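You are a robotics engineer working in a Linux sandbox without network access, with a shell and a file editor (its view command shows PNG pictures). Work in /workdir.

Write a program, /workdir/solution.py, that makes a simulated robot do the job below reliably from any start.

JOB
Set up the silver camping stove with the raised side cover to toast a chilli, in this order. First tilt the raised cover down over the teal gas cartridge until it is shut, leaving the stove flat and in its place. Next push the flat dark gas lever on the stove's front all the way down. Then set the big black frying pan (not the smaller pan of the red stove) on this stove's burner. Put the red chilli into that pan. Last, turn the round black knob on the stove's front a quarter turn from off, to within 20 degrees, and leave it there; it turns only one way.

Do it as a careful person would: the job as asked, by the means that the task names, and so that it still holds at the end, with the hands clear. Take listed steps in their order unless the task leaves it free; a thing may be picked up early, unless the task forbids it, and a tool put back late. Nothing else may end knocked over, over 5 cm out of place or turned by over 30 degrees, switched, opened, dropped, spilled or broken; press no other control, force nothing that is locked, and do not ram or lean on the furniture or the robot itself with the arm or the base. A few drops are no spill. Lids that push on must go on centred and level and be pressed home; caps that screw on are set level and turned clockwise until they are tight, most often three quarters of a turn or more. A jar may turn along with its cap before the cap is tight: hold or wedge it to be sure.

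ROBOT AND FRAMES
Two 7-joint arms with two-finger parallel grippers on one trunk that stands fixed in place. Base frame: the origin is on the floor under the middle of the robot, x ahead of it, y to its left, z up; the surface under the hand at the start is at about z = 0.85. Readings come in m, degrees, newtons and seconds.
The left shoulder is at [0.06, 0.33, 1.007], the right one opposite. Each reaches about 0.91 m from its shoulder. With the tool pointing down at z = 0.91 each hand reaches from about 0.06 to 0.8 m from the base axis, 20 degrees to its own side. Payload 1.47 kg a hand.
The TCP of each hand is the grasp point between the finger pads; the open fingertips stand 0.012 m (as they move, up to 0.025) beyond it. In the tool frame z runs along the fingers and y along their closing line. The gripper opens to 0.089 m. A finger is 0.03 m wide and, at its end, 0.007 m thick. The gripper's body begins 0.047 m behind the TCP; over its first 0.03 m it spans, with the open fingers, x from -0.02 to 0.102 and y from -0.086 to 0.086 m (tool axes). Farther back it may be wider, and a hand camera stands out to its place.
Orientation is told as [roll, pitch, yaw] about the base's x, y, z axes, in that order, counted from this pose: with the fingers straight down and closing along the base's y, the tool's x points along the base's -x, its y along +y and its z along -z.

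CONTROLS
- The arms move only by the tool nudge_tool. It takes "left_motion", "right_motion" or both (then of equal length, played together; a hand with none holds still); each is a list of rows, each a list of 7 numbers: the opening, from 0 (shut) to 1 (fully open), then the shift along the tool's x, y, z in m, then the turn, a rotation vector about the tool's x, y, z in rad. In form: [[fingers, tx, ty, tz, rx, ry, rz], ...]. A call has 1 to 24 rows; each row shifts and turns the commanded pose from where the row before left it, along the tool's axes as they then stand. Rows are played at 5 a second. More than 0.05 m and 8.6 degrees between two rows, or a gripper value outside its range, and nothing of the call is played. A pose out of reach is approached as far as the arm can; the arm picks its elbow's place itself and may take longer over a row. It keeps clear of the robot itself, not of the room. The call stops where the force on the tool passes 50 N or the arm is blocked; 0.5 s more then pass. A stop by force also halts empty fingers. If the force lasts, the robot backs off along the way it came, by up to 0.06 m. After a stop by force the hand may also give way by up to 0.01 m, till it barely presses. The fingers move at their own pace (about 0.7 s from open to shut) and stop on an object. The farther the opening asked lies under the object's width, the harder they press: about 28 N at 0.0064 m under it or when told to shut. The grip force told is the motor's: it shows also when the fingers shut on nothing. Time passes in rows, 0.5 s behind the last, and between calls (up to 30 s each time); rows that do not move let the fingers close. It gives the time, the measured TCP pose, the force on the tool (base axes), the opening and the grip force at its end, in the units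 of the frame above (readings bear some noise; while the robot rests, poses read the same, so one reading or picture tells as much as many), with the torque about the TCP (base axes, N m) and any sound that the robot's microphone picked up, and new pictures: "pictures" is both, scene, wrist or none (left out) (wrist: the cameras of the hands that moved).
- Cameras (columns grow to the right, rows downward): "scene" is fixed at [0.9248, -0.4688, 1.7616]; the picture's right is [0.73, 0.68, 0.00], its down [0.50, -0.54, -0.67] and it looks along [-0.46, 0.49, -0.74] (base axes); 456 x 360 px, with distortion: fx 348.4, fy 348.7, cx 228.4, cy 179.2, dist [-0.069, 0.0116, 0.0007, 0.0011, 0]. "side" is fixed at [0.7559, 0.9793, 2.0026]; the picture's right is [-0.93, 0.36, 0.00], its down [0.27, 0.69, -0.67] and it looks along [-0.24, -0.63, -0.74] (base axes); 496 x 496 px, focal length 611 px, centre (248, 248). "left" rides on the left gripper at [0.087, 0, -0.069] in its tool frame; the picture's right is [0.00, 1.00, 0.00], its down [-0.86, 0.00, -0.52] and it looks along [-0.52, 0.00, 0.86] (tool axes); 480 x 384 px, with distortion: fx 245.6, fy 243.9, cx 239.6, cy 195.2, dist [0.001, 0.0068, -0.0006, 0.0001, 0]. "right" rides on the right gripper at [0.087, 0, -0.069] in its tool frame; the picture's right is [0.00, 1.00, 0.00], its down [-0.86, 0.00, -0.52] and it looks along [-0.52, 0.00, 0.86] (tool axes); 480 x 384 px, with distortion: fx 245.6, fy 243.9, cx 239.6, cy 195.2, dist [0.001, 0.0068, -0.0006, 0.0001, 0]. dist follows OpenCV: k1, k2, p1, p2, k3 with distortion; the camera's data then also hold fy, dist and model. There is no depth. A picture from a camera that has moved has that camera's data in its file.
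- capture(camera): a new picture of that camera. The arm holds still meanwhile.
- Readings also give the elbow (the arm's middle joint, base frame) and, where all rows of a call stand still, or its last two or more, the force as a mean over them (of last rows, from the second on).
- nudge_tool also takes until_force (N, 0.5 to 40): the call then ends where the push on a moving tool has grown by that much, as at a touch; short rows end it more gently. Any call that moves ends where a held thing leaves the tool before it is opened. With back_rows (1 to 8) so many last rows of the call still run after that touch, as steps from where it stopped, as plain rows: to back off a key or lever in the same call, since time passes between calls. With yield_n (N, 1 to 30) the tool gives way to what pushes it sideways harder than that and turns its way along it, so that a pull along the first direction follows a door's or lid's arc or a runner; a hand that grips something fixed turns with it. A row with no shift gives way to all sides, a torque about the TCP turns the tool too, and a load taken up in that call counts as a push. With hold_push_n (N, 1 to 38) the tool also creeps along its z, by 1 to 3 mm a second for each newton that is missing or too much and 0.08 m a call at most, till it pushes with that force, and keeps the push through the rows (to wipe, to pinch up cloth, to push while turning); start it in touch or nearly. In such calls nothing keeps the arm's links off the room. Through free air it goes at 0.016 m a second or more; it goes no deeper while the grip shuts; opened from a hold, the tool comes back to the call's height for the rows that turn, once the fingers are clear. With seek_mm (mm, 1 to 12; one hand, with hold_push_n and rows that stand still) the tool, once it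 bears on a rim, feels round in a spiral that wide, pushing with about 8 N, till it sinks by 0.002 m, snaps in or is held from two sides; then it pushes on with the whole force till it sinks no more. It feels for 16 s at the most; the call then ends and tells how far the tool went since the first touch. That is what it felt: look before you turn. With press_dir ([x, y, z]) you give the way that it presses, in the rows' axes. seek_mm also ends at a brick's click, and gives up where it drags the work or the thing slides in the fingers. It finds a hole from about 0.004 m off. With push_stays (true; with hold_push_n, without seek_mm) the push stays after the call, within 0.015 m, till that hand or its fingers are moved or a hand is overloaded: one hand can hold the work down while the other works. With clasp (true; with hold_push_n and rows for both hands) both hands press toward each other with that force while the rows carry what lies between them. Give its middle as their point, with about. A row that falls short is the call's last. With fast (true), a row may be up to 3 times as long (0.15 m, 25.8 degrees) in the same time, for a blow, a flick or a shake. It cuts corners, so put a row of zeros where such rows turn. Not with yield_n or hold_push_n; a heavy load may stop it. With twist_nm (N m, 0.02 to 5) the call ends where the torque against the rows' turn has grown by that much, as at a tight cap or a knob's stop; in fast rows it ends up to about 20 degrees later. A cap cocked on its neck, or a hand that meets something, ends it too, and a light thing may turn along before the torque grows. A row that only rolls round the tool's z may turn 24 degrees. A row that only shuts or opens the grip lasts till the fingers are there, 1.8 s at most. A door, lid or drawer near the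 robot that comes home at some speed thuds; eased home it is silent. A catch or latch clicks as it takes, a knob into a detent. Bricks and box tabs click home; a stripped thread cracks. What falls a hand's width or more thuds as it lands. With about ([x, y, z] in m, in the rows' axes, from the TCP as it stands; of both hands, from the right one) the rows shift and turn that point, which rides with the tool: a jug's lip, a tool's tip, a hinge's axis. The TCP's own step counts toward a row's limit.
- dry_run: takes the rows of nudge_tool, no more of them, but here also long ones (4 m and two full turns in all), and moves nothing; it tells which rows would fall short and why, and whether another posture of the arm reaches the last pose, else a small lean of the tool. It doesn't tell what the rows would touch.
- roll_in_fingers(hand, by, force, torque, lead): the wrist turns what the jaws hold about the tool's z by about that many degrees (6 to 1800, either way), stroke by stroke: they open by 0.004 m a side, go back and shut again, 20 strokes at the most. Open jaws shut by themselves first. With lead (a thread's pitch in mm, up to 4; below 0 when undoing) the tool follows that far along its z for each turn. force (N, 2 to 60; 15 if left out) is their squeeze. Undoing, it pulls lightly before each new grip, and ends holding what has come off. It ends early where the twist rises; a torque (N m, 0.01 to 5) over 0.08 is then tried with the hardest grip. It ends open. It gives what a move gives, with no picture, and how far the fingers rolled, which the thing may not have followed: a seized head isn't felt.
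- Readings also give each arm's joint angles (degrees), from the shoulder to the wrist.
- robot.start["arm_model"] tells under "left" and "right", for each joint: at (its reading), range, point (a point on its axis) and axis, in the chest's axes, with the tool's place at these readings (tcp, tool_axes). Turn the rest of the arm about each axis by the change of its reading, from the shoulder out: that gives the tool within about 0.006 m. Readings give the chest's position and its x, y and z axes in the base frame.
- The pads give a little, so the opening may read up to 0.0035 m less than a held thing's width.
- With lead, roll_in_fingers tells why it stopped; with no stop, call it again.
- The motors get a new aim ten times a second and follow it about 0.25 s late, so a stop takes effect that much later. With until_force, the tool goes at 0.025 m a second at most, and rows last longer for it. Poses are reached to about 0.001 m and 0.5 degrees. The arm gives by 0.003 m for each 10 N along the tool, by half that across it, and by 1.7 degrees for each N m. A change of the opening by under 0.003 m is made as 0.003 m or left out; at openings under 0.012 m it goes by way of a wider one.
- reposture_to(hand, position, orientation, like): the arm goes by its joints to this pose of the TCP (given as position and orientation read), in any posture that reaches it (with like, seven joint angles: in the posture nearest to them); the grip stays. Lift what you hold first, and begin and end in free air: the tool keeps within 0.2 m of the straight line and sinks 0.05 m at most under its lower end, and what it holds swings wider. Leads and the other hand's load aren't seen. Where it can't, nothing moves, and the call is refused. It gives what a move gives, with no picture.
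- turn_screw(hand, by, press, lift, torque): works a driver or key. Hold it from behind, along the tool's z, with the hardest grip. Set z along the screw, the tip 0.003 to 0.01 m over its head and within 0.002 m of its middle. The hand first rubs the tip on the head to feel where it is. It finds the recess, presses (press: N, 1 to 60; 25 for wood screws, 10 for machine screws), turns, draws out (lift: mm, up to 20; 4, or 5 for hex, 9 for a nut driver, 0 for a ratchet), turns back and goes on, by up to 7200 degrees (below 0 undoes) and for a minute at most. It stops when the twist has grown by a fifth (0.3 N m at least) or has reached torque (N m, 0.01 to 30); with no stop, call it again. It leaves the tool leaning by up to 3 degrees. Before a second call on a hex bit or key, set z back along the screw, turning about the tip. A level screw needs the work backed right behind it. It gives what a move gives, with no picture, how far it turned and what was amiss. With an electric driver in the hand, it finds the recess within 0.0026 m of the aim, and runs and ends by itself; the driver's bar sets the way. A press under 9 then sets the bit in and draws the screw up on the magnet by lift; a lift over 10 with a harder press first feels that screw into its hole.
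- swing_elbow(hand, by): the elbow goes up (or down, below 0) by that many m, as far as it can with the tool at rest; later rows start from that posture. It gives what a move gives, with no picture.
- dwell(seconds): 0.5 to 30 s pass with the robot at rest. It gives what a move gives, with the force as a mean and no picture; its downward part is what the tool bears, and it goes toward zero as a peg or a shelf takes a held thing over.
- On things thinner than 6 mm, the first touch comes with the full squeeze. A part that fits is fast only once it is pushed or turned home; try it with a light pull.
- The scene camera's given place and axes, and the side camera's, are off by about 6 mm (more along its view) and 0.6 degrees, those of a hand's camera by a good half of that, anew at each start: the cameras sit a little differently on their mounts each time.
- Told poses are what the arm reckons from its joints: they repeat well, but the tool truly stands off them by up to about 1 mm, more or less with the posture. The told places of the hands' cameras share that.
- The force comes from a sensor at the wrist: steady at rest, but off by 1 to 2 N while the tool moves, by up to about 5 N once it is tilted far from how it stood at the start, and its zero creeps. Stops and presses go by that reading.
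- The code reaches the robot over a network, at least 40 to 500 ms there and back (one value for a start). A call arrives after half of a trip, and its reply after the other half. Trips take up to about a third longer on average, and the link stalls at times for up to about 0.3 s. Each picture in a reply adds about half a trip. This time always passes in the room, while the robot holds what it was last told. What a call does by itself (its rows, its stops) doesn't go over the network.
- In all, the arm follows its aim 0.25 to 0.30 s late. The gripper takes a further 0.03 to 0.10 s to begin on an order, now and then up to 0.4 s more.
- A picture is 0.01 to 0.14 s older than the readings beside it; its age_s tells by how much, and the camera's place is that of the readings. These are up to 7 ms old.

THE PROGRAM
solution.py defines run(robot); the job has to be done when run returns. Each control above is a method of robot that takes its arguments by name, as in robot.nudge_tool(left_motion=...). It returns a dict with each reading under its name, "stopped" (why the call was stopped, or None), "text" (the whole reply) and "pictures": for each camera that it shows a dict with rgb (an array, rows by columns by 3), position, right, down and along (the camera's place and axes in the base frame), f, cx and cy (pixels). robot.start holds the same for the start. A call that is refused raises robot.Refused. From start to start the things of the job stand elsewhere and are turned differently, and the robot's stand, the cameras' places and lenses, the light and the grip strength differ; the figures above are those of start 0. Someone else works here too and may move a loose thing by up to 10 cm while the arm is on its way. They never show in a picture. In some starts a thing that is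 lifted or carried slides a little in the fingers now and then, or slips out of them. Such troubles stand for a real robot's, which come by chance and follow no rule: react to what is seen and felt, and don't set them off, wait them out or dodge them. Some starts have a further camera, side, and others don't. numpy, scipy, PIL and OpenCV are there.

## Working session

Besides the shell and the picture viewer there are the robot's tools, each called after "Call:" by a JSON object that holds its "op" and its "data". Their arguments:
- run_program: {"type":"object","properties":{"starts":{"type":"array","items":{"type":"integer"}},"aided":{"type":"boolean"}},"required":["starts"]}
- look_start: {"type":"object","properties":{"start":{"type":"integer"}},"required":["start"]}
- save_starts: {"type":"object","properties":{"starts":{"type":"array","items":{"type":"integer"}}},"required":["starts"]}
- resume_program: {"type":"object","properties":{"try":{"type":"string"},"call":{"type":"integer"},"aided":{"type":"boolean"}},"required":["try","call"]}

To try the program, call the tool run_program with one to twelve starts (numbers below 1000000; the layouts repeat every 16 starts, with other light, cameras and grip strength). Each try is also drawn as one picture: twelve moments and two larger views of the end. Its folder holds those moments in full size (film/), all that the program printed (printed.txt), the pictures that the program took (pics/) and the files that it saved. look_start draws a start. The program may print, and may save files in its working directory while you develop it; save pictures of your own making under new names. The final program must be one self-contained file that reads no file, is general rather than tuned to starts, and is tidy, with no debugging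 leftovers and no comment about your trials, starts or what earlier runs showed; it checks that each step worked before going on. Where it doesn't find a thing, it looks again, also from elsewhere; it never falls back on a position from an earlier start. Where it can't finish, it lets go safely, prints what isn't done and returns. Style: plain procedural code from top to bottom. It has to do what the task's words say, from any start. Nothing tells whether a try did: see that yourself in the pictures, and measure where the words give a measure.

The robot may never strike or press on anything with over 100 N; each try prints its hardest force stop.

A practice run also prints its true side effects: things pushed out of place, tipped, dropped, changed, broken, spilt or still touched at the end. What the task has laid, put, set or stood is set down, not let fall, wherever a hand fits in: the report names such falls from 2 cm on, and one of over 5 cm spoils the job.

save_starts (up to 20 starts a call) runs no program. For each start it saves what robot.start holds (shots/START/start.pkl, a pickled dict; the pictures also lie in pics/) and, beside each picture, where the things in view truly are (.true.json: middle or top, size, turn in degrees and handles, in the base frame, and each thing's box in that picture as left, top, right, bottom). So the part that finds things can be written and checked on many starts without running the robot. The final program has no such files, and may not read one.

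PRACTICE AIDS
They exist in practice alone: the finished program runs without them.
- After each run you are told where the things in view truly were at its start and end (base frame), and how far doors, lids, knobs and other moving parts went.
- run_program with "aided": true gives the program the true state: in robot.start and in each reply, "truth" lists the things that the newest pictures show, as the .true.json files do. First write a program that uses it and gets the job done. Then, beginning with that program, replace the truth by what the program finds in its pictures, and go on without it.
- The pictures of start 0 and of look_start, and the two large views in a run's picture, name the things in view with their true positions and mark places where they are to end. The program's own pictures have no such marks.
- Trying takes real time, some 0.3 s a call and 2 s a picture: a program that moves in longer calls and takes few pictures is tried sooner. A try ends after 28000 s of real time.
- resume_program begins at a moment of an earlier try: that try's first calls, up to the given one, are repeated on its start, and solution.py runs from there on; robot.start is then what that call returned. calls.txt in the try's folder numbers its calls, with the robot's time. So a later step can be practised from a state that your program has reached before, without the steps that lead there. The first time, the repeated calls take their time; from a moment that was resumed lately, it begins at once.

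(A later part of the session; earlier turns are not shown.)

View /workdir/view/ends.png

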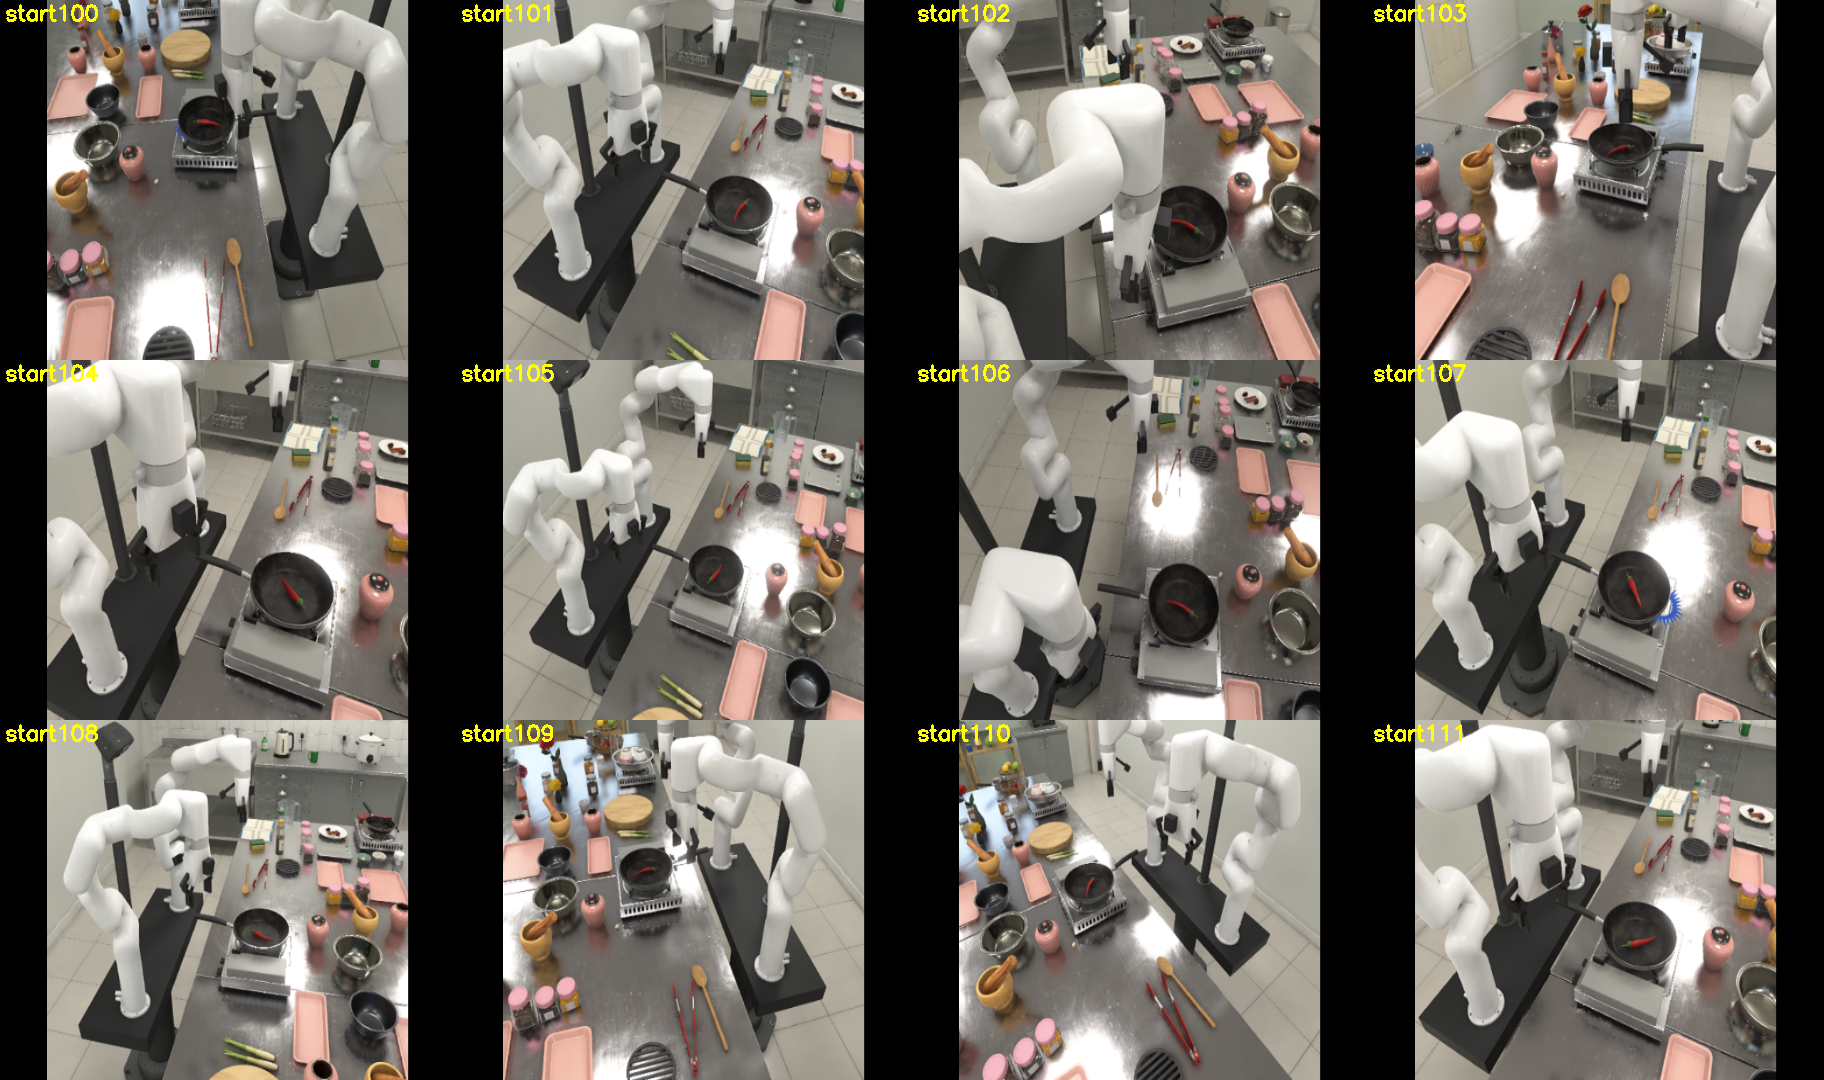

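```bash
cd /workdir && python3 - <<'E'
import cv2, glob, numpy as np, json, os
rows=[]
for s in (104,107,109,111):
    r='/workdir/runs/026_start%d'%s
    t={int(l.split()[0]):l.split()[1] for l in open(r+'/calls.txt')}
    fs=sorted(glob.glob(r+'/pics/*_left.png'))[3:]
    if s==104: fs=fs[4:]
    ims=[]
    for f in fs[-10:]:
        n=int(os.path.basename(f)[:3]); im=cv2.resize(cv2.imread(f),(320,256),interpolation=cv2.INTER_AREA)
        cv2.putText(im,'%d c%d %ss'%(s,n,t.get(n)),(5,18),0,0.55,(0,255,255),2); ims.append(im)
    while len(ims)<10: ims.append(ims[0]*0)
    rows+= [np.hstack(ims[:5]),np.hstack(ims[5:])]
cv2.imwrite('/workdir/view/a.png',np.vstack(rows[:4])); cv2.imwrite('/workdir/view/b.png',np.vstack(rows[4:]))
E
sed -n 86,165p runs/026_start104/calls.txt | tr '\n' ';' | sed 's/ s nudge_tool//g'; echo; sed -n 80,150p runs/026_start107/calls.txt | tr '\n' ';' | sed 's/ s nudge_tool//g'
```

```text
86 124.7 s dry_run;87 124.7 s dry_run;88 124.8 s dry_run;89 124.9 s dry_run;90 124.9 s dry_run;91 125.0 s dry_run;92 125.1 s dry_run;93 125.1 s dry_run;94 125.2 s dry_run;95 125.3 s dry_run;96 125.3 s dry_run;97 125.4 s dry_run;98 125.5 s dry_run;99 125.6 s dry_run;100 125.6 s dry_run;101 125.7 s dry_run;102 125.8 s dry_run;103 131.2;104 136.6;105 138.2;106 138.3 s capture;107 141.6;108 141.7 s capture;109 142.7;110 147.2;111 148.0;112 149.6;113 151.2;114 152.6;115 154.1;116 155.5;117 156.9;118 158.3;119 159.7;120 160.9;121 160.9 s dry_run;122 162.4;123 165.8;124 167.2;125 171.6;126 175.2;127 176.6;128 179.2;129 181.3;130 187.9 s reposture_to;131 189.2;132 189.3 s dry_run;133 191.9;134 191.9 s capture;135 193.5 s dry_run;136 196.1;137 196.2 s capture;138 199.5;139 199.6 s capture;140 200.7;141 205.6;142 206.4;143 207.8;144 209.2;145 210.6;146 212.0;147 213.4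;148 214.8;149 216.2;150 217.4;151 217.5 s dry_run;152 218.9;153 221.3;154 223.9;155 224.9;156 227.2;157 228.6;158 230.5;159 231.9;160 234.2 s reposture_to;161 236.3;162 236.4 s dry_run;163 238.4;164 238.5 s capture;165 238.6 s dry_run;
80 106.0 s dry_run;81 106.2 s dry_run;82 106.3 s dry_run;83 112.6;84 118.3;85 119.2;86 119.3 s capture;87 121.9;88 122.0 s capture;89 123.5;90 126.4;91 134.0 s reposture_to;92 135.4;93 135.6 s dry_run;94 138.2;95 138.3 s capture;96 140.2 s dry_run;97 140.3 s dry_run;98 140.5 s dry_run;99 140.6 s dry_run;100 140.8 s dry_run;101 140.9 s dry_run;102 141.1 s dry_run;103 141.2 s dry_run;104 141.4 s dry_run;105 141.5 s dry_run;106 141.7 s dry_run;107 141.8 s dry_run;108 142.0 s dry_run;109 142.1 s dry_run;110 142.3 s dry_run;111 142.4 s dry_run;112 142.6 s dry_run;113 142.8 s dry_run;114 143.0 s dry_run;115 143.2 s dry_run;116 143.3 s dry_run;117 143.4 s dry_run;118 143.6 s dry_run;119 143.7 s dry_run;120 143.9 s dry_run;121 150.2;122 155.6;123 156.7;124 156.8 s capture;125 159.4;126 159.6 s capture;127 160.7;128 164.7;129 165.6;130 167.1;131 168.6;132 169.8;133 171.3;134 172.8;135 174.1;136 174.2 s dry_run;137 175.7;138 179.9;139 182.4;140 183.7;141 185.7;142 187.2;143 189.1;144 190.3;145 197.3 s reposture_to;146 198.7;147 198.8 s dry_run;148 200.9;149 201.1 s capture;150 201.4 s dry_run;
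```

View /workdir/view/a.png

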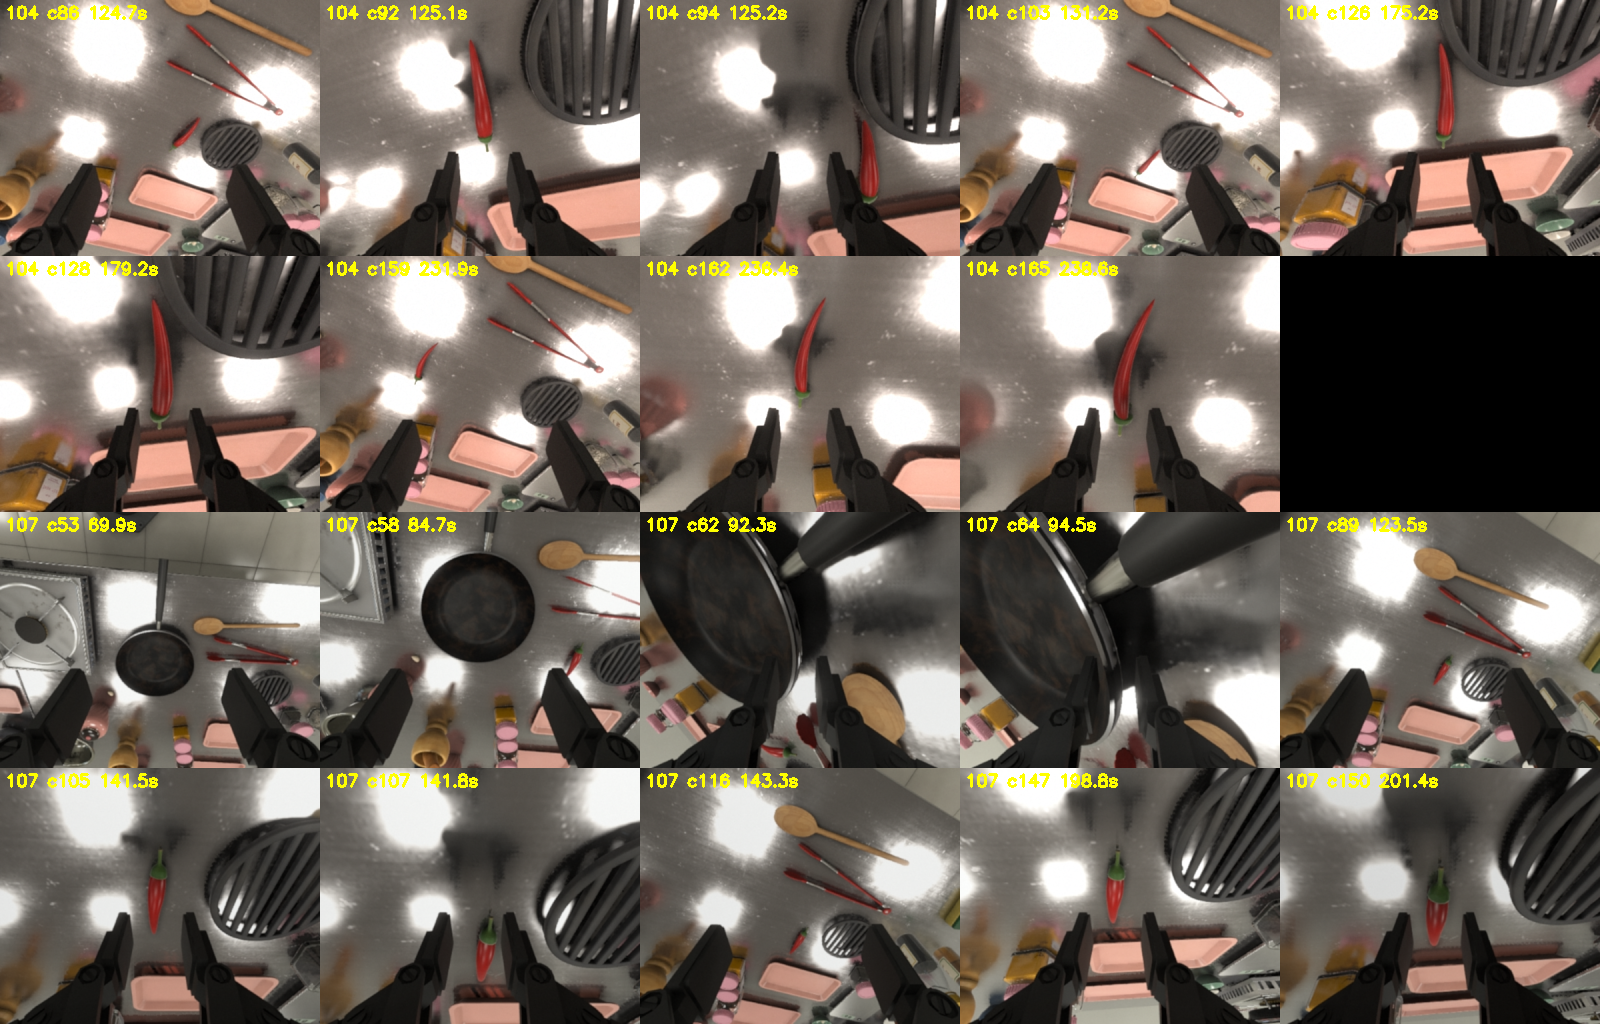

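View /workdir/view/b.png

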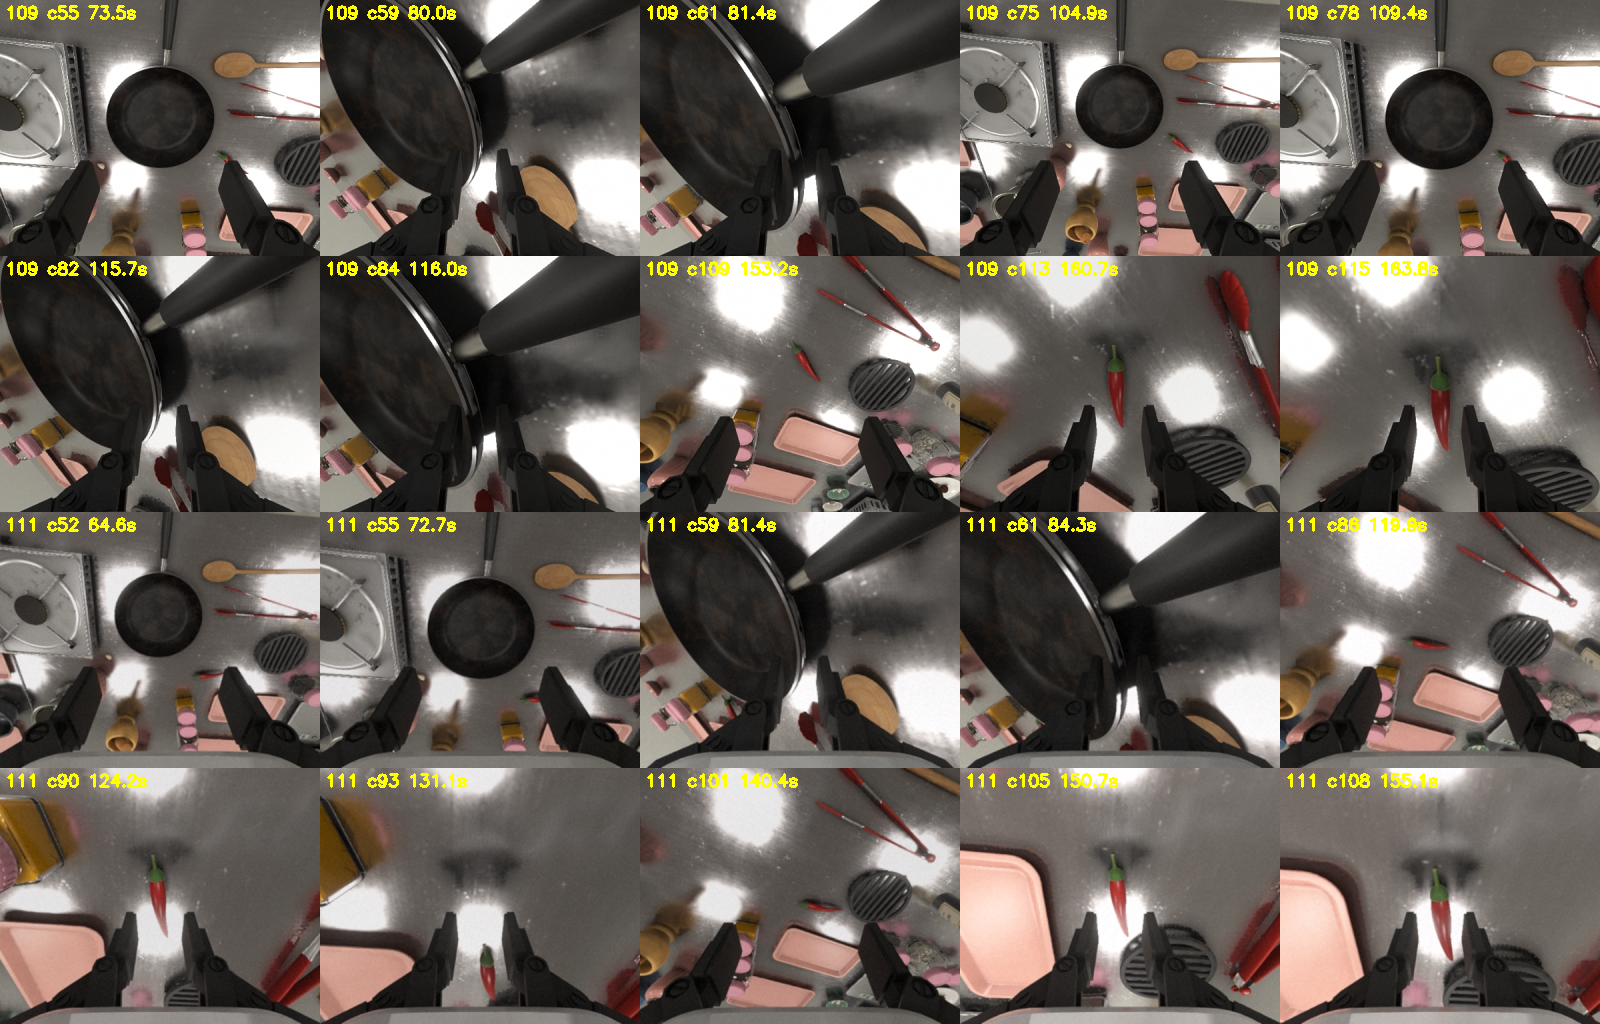

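```bash
cd /workdir && sed -n 46,62p runs/026_start109/calls.txt | tr '\n' ';'; cat > solution.py <<'E'
def run(robot):
    s = robot.start
    print(s['t'], s['stopped'], s['left_position'], s['left_finger_gap'], s['left_grip_force'],
          [line for line in s['text'].split('\n') if 'heard' in line])
E
```

```text
46 60.3 s nudge_tool;47 60.4 s capture;48 63.6 s nudge_tool;49 66.0 s nudge_tool;50 66.1 s capture;51 68.6 s nudge_tool;52 68.7 s capture;53 70.3 s nudge_tool;54 72.0 s nudge_tool;55 73.5 s nudge_tool;56 75.1 s nudge_tool;57 76.9 s nudge_tool;58 78.1 s nudge_tool;59 80.0 s reposture_to;60 81.3 s nudge_tool;61 81.4 s dry_run;62 82.4 s nudge_tool;
```

Call:
{"op": "resume_program", "data": {"try": "026_start104", "call": 123}}

```text
start 104: the program ran to its end; ended at 166 s after 0 calls; force stops 0; side effects: none; picture: runs/027_start104/film.png
truly, at the start (base frame, m): silver stove cartridge cover middle [0.562, -0.266, 0.96], turned to 70.0 degrees (shut 0.0, open 110.0); silver stove gas lever middle [0.417, -0.146, 0.898], slid to 0.0 (shut 0.0, open 0.022); frying pan middle [0.485, 0.25, 0.884], turned 180.0 degrees; silver stove ring top [0.565, -0.058, 0.931], turned 180.0 degrees; chilli middle [0.68, 0.526, 0.86], turned -10.0 degrees; silver stove knob middle [0.42, -0.213, 0.885], turned to 0.0 degrees (shut 0.0, open 140.0); silver stove middle [0.565, -0.093, 0.894], turned 180.0 degrees; silver stove gas valve middle [0.463, -0.213, 0.895], slid to 0.0 (shut 0.0, open 0.011); gas cartridge middle [0.565, -0.213, 0.902], turned 7.0 degrees; silver stove cartridge clamp middle [0.67, -0.213, 0.908], slid to 0.0 (shut 0.0, open 0.012)
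truly, at the end (base frame, m): silver stove cartridge cover middle [0.562, -0.215, 0.934], turned to -0.0 degrees (shut 0.0, open 110.0); silver stove gas lever middle [0.417, -0.146, 0.876], slid to 0.022 (shut 0.0, open 0.022); frying pan middle [0.478, -0.066, 0.965], turned -177.0 degrees; silver stove ring top [0.565, -0.058, 0.931], turned 180.0 degrees; chilli middle [0.69, 0.321, 0.857], turned -8.0 degrees; silver stove knob middle [0.42, -0.213, 0.885], turned to 0.0 degrees (shut 0.0, open 140.0); silver stove middle [0.565, -0.093, 0.894], turned 180.0 degrees; garlic clove middle [0.719, 0.102, 0.856], turned -130.0 degrees; pot lid middle [0.808, 0.056, 0.958], turned 180.0 degrees; lidded pot middle [0.808, 0.056, 0.902], turned -140.0 degrees; jar lid middle [0.908, 0.378, 0.915], turned -168.0 degrees; turmeric jar middle [0.908, 0.378, 0.885], turned -168.0 degrees; pestle middle [1.0, 0.165, 0.962], turned -164.0 degrees; jar lid middle [0.978, 0.394, 0.915], turned -168.0 degrees; clove jar middle [0.978, 0.394, 0.885], turned -168.0 degrees; silver stove gas valve middle [0.474, -0.213, 0.895], slid to 0.011 (shut 0.0, open 0.011)
truly, parts that move: silver stove cartridge cover turns from 0 (shut) to 110 (open) degrees: 70 at the start, -0 to 70 on the way, -0 at the end; silver stove gas lever slides from 0 (shut) to 22 (open) mm: 0 at the start, 0 to 22 on the way, 22 at the end; silver stove knob turns from 0 (shut) to 140 (open) degrees: 0 at the start, 0 to 0 on the way, 0 at the end; silver stove gas valve slides from 0 (shut) to 11 (open) mm: 0 at the start, 0 to 11 on the way, 11 at the end; silver stove cartridge clamp slides from 0 (shut) to 12 (open) mm: 0 at the start, 0 to 12.2 on the way, 12.2 at the end
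165.8 stopped in row 15 (left hand): the held thing left the tool; the commanded pose is now the measured one [0.699, 0.2336, 0.9937] 0.0133 0.0 ['heard: thud']
```

Call:
{"op": "resume_program", "data": {"try": "026_start109", "call": 54}}

```text
start 109: the program ran to its end; ended at 72 s after 0 calls; force stops 0; side effects: none; picture: runs/028_start109/film.png
truly, at the start (base frame, m): silver stove cartridge cover middle [0.512, -0.266, 0.96], turned to 70.0 degrees (shut 0.0, open 110.0); silver stove gas lever middle [0.367, -0.146, 0.898], slid to 0.0 (shut 0.0, open 0.022); frying pan middle [0.435, 0.25, 0.884], turned 180.0 degrees; silver stove ring top [0.515, -0.058, 0.931], turned 180.0 degrees; chilli middle [0.632, 0.456, 0.86], turned -122.0 degrees; silver stove knob middle [0.37, -0.213, 0.885], turned to 0.0 degrees (shut 0.0, open 140.0); silver stove middle [0.515, -0.093, 0.894], turned 180.0 degrees; chopping block middle [0.538, -0.705, 0.87], turned 180.0 degrees; lemongrass stalk middle [0.529, -0.514, 0.857], turned 172.0 degrees; lemongrass stalk middle [0.519, -0.479, 0.858], turned 167.0 degrees
truly, at the end (base frame, m): silver stove cartridge cover middle [0.512, -0.215, 0.934], turned to -0.0 degrees (shut 0.0, open 110.0); silver stove gas lever middle [0.367, -0.146, 0.876], slid to 0.022 (shut 0.0, open 0.022); frying pan middle [0.443, 0.246, 0.884], turned -176.0 degrees; silver stove ring top [0.515, -0.058, 0.931], turned 180.0 degrees; chilli middle [0.632, 0.456, 0.86], turned -122.0 degrees; silver stove knob middle [0.37, -0.213, 0.885], turned to 0.0 degrees (shut 0.0, open 140.0); silver stove middle [0.515, -0.093, 0.894], turned 180.0 degrees; wooden spoon middle [0.38, 0.5, 0.858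], turned -85.0 degrees; tongs middle [0.484, 0.543, 0.865], turned -95.0 degrees; silver stove gas valve middle [0.424, -0.213, 0.895], slid to 0.011 (shut 0.0, open 0.011); garlic clove middle [0.669, 0.102, 0.856], turned -130.0 degrees; gas cartridge middle [0.516, -0.213, 0.902], turned 31.0 degrees; silver stove cartridge clamp middle [0.608, -0.213, 0.908], slid to 0.0122 (shut 0.0, open 0.012); trivet middle [0.61, 0.65, 0.859], turned 180.0 degrees; lemongrass stalk middle [0.519, -0.479, 0.858], turned 167.0 degrees; pot lid middle [0.758, 0.056, 0.958], turned 180.0 degrees
truly, parts that move: silver stove cartridge cover turns from 0 (shut) to 110 (open) degrees: 70 at the start, -0 to 70 on the way, -0 at the end; silver stove gas lever slides from 0 (shut) to 22 (open) mm: 0 at the start, 0 to 22 on the way, 22 at the end; silver stove knob turns from 0 (shut) to 140 (open) degrees: 0 at the start, 0 to 0 on the way, 0 at the end; silver stove gas valve slides from 0 (shut) to 11 (open) mm: 0 at the start, 0 to 11 on the way, 11 at the end; silver stove cartridge clamp slides from 0 (shut) to 12 (open) mm: 0 at the start, 0 to 12.2 on the way, 12.2 at the end
72.0 stopped in row 7 (left hand): the held thing left the tool; the commanded pose is now the measured one [0.4158, 0.3086, 0.9545] 0.0 22.4 []
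```

```bash
cd /workdir && cp dev/solution_v3_final.py solution.py && md5sum solution.py runs/026_start100/solution.py
```

```text
9754468b6f5b6ecb999947ade5789d2f  solution.py
9754468b6f5b6ecb999947ade5789d2f  runs/026_start100/solution.py
```

Call:
{"op": "run_program", "data": {"starts": [112,113,114,115]}}

```text
start 112: the program ran to its end; ended at 196 s after 134 calls; force stops 0; side effects: none; picture: runs/029_start112/film.png
truly, at the start (base frame, m): silver stove cartridge cover middle [0.475, -0.303, 0.96], turned to 70.1 degrees (shut 0.0, open 110.0); silver stove gas lever middle [0.363, -0.151, 0.898], slid to 0.0 (shut 0.0, open 0.022); frying pan middle [0.535, 0.2, 0.884], turned 180.0 degrees; silver stove ring top [0.529, -0.102, 0.931], turned 166.0 degrees; chilli middle [0.737, 0.4, 0.86], turned -13.0 degrees; silver stove knob middle [0.349, -0.216, 0.885], turned to 0.0 degrees (shut 0.0, open 140.0); silver stove middle [0.52, -0.136, 0.894], turned 166.0 degrees; silver stove gas valve middle [0.391, -0.227, 0.895], slid to 0.0 (shut 0.0, open 0.011); gas cartridge middle [0.491, -0.252, 0.902], turned -24.0 degrees; silver stove cartridge clamp middle [0.592, -0.278, 0.908], slid to 0.0 (shut 0.0, open 0.012)
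truly, at the end (base frame, m): silver stove cartridge cover middle [0.487, -0.253, 0.934], turned to -0.0 degrees (shut 0.0, open 110.0); silver stove gas lever middle [0.363, -0.151, 0.876], slid to 0.022 (shut 0.0, open 0.022); frying pan middle [0.444, -0.085, 0.965], turned 169.0 degrees; silver stove ring top [0.529, -0.102, 0.931], turned 166.0 degrees; chilli middle [0.525, -0.1, 0.945], turned -61.0 degrees; silver stove knob middle [0.349, -0.216, 0.885], turned to 90.9 degrees (shut 0.0, open 140.0); silver stove middle [0.52, -0.136, 0.894], turned 166.0 degrees; silver stove gas valve middle [0.402, -0.23, 0.895], slid to 0.011 (shut 0.0, open 0.011); gas cartridge middle [0.491, -0.252, 0.902], turned 17.0 degrees; silver stove cartridge clamp middle [0.581, -0.275, 0.908], slid to 0.0122 (shut 0.0, open 0.012); wooden spoon middle [0.48, 0.45, 0.858], turned -85.0 degrees
truly, parts that move: silver stove cartridge cover turns from 0 (shut) to 110 (open) degrees: 70.1 at the start, -0 to 70.1 on the way, -0 at the end; silver stove gas lever slides from 0 (shut) to 22 (open) mm: 0 at the start, 0 to 22 on the way, 22 at the end; silver stove knob turns from 0 (shut) to 140 (open) degrees: 0 at the start, 0 to 90.9 on the way, 90.9 at the end; silver stove gas valve slides from 0 (shut) to 11 (open) mm: 0 at the start, 0 to 11 on the way, 11 at the end; silver stove cartridge clamp slides from 0 (shut) to 12 (open) mm: 0 at the start, 0 to 12.2 on the way, 12.2 at the end
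All five steps are done.

start 113: the program ran to its end; ended at 169 s after 127 calls; force stops 0; side effects: none; picture: runs/029_start113/film.png
truly, at the start (base frame, m): silver stove cartridge cover middle [0.562, -0.266, 0.96], turned to 70.0 degrees (shut 0.0, open 110.0); silver stove gas lever middle [0.417, -0.146, 0.898], slid to 0.0 (shut 0.0, open 0.022); frying pan middle [0.485, 0.25, 0.884], turned 180.0 degrees; silver stove ring top [0.565, -0.058, 0.931], turned 180.0 degrees; chilli middle [0.759, 0.435, 0.86], turned -148.0 degrees; silver stove knob middle [0.42, -0.213, 0.885], turned to 0.0 degrees (shut 0.0, open 140.0); silver stove middle [0.565, -0.093, 0.894], turned 180.0 degrees; silver stove gas valve middle [0.463, -0.213, 0.895], slid to 0.0 (shut 0.0, open 0.011); gas cartridge middle [0.565, -0.213, 0.902], turned 7.0 degrees; silver stove cartridge clamp middle [0.67, -0.213, 0.908], slid to 0.0 (shut 0.0, open 0.012); wooden spoon middle [0.43, 0.5, 0.858], turned -85.0 degrees
truly, at the end (base frame, m): silver stove cartridge cover middle [0.562, -0.215, 0.934], turned to -0.0 degrees (shut 0.0, open 110.0); silver stove gas lever middle [0.417, -0.146, 0.876], slid to 0.022 (shut 0.0, open 0.022); frying pan middle [0.48, -0.064, 0.965], turned -175.0 degrees; silver stove ring top [0.565, -0.058, 0.931], turned 180.0 degrees; chilli middle [0.562, -0.063, 0.942], turned 167.0 degrees; silver stove knob middle [0.42, -0.213, 0.885], turned to 89.2 degrees (shut 0.0, open 140.0); silver stove middle [0.565, -0.093, 0.894], turned 180.0 degrees; gas cartridge middle [0.566, -0.213, 0.902], turned 47.0 degrees; wooden spoon middle [0.43, 0.5, 0.858], turned -85.0 degrees; lemongrass stalk middle [0.569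, -0.479, 0.858], turned 167.0 degrees
truly, parts that move: silver stove cartridge cover turns from 0 (shut) to 110 (open) degrees: 70 at the start, -0 to 70 on the way, -0 at the end; silver stove gas lever slides from 0 (shut) to 22 (open) mm: 0 at the start, 0 to 22 on the way, 22 at the end; silver stove knob turns from 0 (shut) to 140 (open) degrees: 0 at the start, 0 to 89.2 on the way, 89.2 at the end; silver stove gas valve slides from 0 (shut) to 11 (open) mm: 0 at the start, 0 to 11 on the way, 11 at the end; silver stove cartridge clamp slides from 0 (shut) to 12 (open) mm: 0 at the start, 0 to 12.2 on the way, 12.2 at the end
All five steps are done.

start 114: the program ran to its end; ended at 220 s after 145 calls; force stops 0; side effects: none; picture: runs/029_start114/film.png
truly, at the start (base frame, m): silver stove cartridge cover middle [0.477, -0.219, 0.96], turned to 70.1 degrees (shut 0.0, open 110.0); silver stove gas lever middle [0.323, -0.11, 0.898], slid to 0.0 (shut 0.0, open 0.022); frying pan middle [0.485, 0.3, 0.884], turned 180.0 degrees; silver stove ring top [0.464, -0.011, 0.931], turned -176.0 degrees; chilli middle [0.783, 0.348, 0.86], turned -16.0 degrees; silver stove knob middle [0.331, -0.176, 0.885], turned to 0.0 degrees (shut 0.0, open 140.0); silver stove middle [0.467, -0.046, 0.894], turned -176.0 degrees; silver stove gas valve middle [0.374, -0.173, 0.895], slid to 0.0 (shut 0.0, open 0.011); gas cartridge middle [0.476, -0.166, 0.902], turned -5.0 degrees; silver stove cartridge clamp middle [0.581, -0.158, 0.908], slid to 0.0 (shut 0.0, open 0.012)
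truly, at the end (base frame, m): silver stove cartridge cover middle [0.473, -0.168, 0.934], turned to -0.0 degrees (shut 0.0, open 110.0); silver stove gas lever middle [0.323, -0.11, 0.876], slid to 0.022 (shut 0.0, open 0.022); frying pan middle [0.377, -0.021, 0.965], turned -171.0 degrees; silver stove ring top [0.464, -0.011, 0.931], turned -176.0 degrees; chilli middle [0.463, -0.004, 0.942], turned -56.0 degrees; silver stove knob middle [0.331, -0.176, 0.885], turned to 89.7 degrees (shut 0.0, open 140.0); silver stove middle [0.467, -0.046, 0.894], turned -176.0 degrees; silver stove gas valve middle [0.385, -0.172, 0.895], slid to 0.011 (shut 0.0, open 0.011); gas cartridge middle [0.476, -0.166, 0.902], turned 32.0 degrees; silver stove cartridge clamp middle [0.569, -0.159, 0.908], slid to 0.0122 (shut 0.0, open 0.012); lemongrass stalk middle [0.569, -0.429, 0.858], turned 167.0 degrees; lemongrass stalk middle [0.579, -0.464, 0.857], turned 172.0 degrees; wooden spoon middle [0.43, 0.55, 0.858], turned -85.0 degrees
truly, parts that move: silver stove cartridge cover turns from 0 (shut) to 110 (open) degrees: 70.1 at the start, -0 to 70.1 on the way, -0 at the end; silver stove gas lever slides from 0 (shut) to 22 (open) mm: 0 at the start, 0 to 22 on the way, 22 at the end; silver stove knob turns from 0 (shut) to 140 (open) degrees: 0 at the start, 0 to 89.7 on the way, 89.7 at the end; silver stove gas valve slides from 0 (shut) to 11 (open) mm: 0 at the start, 0 to 11 on the way, 11 at the end; silver stove cartridge clamp slides from 0 (shut) to 12 (open) mm: 0 at the start, 0 to 12.2 on the way, 12.2 at the end
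All five steps are done.

start 115: the program ran to its end; ended at 188 s after 142 calls; force stops 0; side effects: none; picture: runs/029_start115/film.png
truly, at the start (base frame, m): silver stove cartridge cover middle [0.512, -0.316, 0.96], turned to 70.0 degrees (shut 0.0, open 110.0); silver stove gas lever middle [0.367, -0.196, 0.898], slid to 0.0 (shut 0.0, open 0.022); frying pan middle [0.435, 0.2, 0.884], turned 180.0 degrees; silver stove ring top [0.515, -0.108, 0.931], turned 180.0 degrees; chilli middle [0.587, 0.462, 0.86], turned -140.0 degrees; silver stove knob middle [0.37, -0.263, 0.885], turned to 0.0 degrees (shut 0.0, open 140.0); silver stove middle [0.515, -0.143, 0.894], turned 180.0 degrees; silver stove gas valve middle [0.413, -0.263, 0.895], slid to 0.0 (shut 0.0, open 0.011); gas cartridge middle [0.515, -0.263, 0.902], turned 7.0 degrees; silver stove cartridge clamp middle [0.62, -0.263, 0.908], slid to 0.0 (shut 0.0, open 0.012)
truly, at the end (base frame, m): silver stove cartridge cover middle [0.512, -0.265, 0.934], turned to -0.0 degrees (shut 0.0, open 110.0); silver stove gas lever middle [0.367, -0.196, 0.876], slid to 0.022 (shut 0.0, open 0.022); frying pan middle [0.43, -0.115, 0.965], turned -177.0 degrees; silver stove ring top [0.515, -0.108, 0.931], turned 180.0 degrees; chilli middle [0.512, -0.105, 0.942], turned 169.0 degrees; silver stove knob middle [0.37, -0.263, 0.885], turned to 86.5 degrees (shut 0.0, open 140.0); silver stove middle [0.515, -0.143, 0.894], turned 180.0 degrees; silver stove gas valve middle [0.424, -0.263, 0.895], slid to 0.011 (shut 0.0, open 0.011); gas cartridge middle [0.516, -0.263, 0.902], turned -62.0 degrees; silver stove cartridge clamp middle [0.608, -0.263, 0.908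], slid to 0.0122 (shut 0.0, open 0.012); wooden spoon middle [0.38, 0.45, 0.858], turned -85.0 degrees; tongs middle [0.484, 0.493, 0.865], turned -95.0 degrees; lemongrass stalk middle [0.519, -0.529, 0.858], turned 167.0 degrees
truly, parts that move: silver stove cartridge cover turns from 0 (shut) to 110 (open) degrees: 70 at the start, -0 to 70 on the way, -0 at the end; silver stove gas lever slides from 0 (shut) to 22 (open) mm: 0 at the start, 0 to 22 on the way, 22 at the end; silver stove knob turns from 0 (shut) to 140 (open) degrees: 0 at the start, 0 to 86.5 on the way, 86.5 at the end; silver stove gas valve slides from 0 (shut) to 11 (open) mm: 0 at the start, 0 to 11 on the way, 11 at the end; silver stove cartridge clamp slides from 0 (shut) to 12 (open) mm: 0 at the start, 0 to 12.2 on the way, 12.2 at the end
All five steps are done.
```

```bash
cd /workdir && md5sum solution.py && for r in runs/029_*; do echo $r $(ls $r/pics | grep -c 'left.png') $(ls $r/pics | grep -c 'right.png') $(grep -c reposture $r/calls.txt); done; python3 - <<'E'
import cv2, glob, numpy as np
ims=[]
for r in sorted(glob.glob('/workdir/runs/029_*')):
    im=cv2.imread(sorted(glob.glob(r+'/film/*.png'))[-1]); im=cv2.resize(im,(456,360)); cv2.putText(im,r[-8:],(5,20),0,0.7,(0,255,255),2); ims.append(im)
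rows=[np.hstack(ims)]
for r in sorted(glob.glob('/workdir/runs/029_*')):
    fs=sorted(glob.glob(r+'/pics/*_left.png'))
    if len(fs)>10:
        ims=[cv2.resize(cv2.imread(f),(228,182),interpolation=cv2.INTER_AREA) for f in fs[-8:]]
        cv2.putText(ims[0],r[-8:],(5,20),0,0.7,(0,255,255),2); rows.append(np.hstack(ims))
cv2.imwrite('/workdir/view/ends.png',np.vstack(rows))
E
```

```text
9754468b6f5b6ecb999947ade5789d2f  solution.py
runs/029_start112 10 15 11
runs/029_start113 10 15 11
runs/029_start114 10 15 11
runs/029_start115 13 15 12
```

View /workdir/view/ends.png

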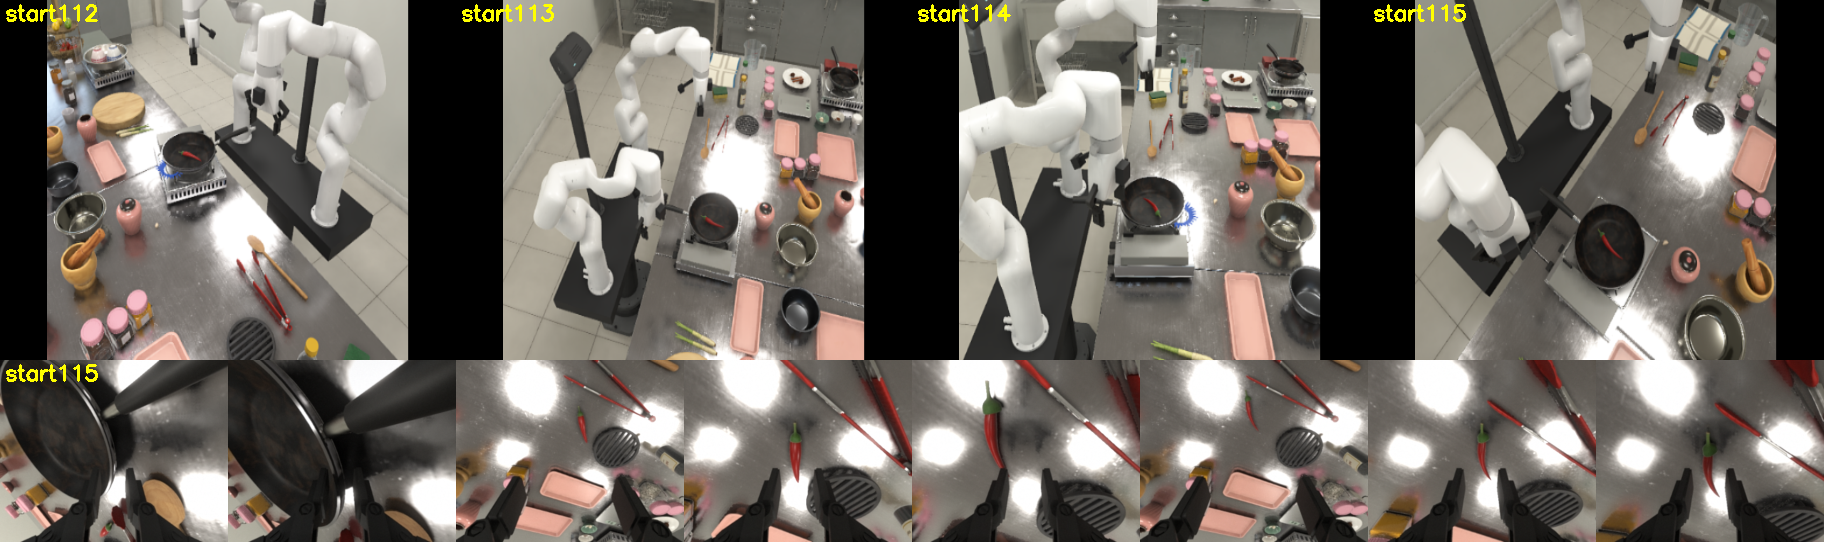

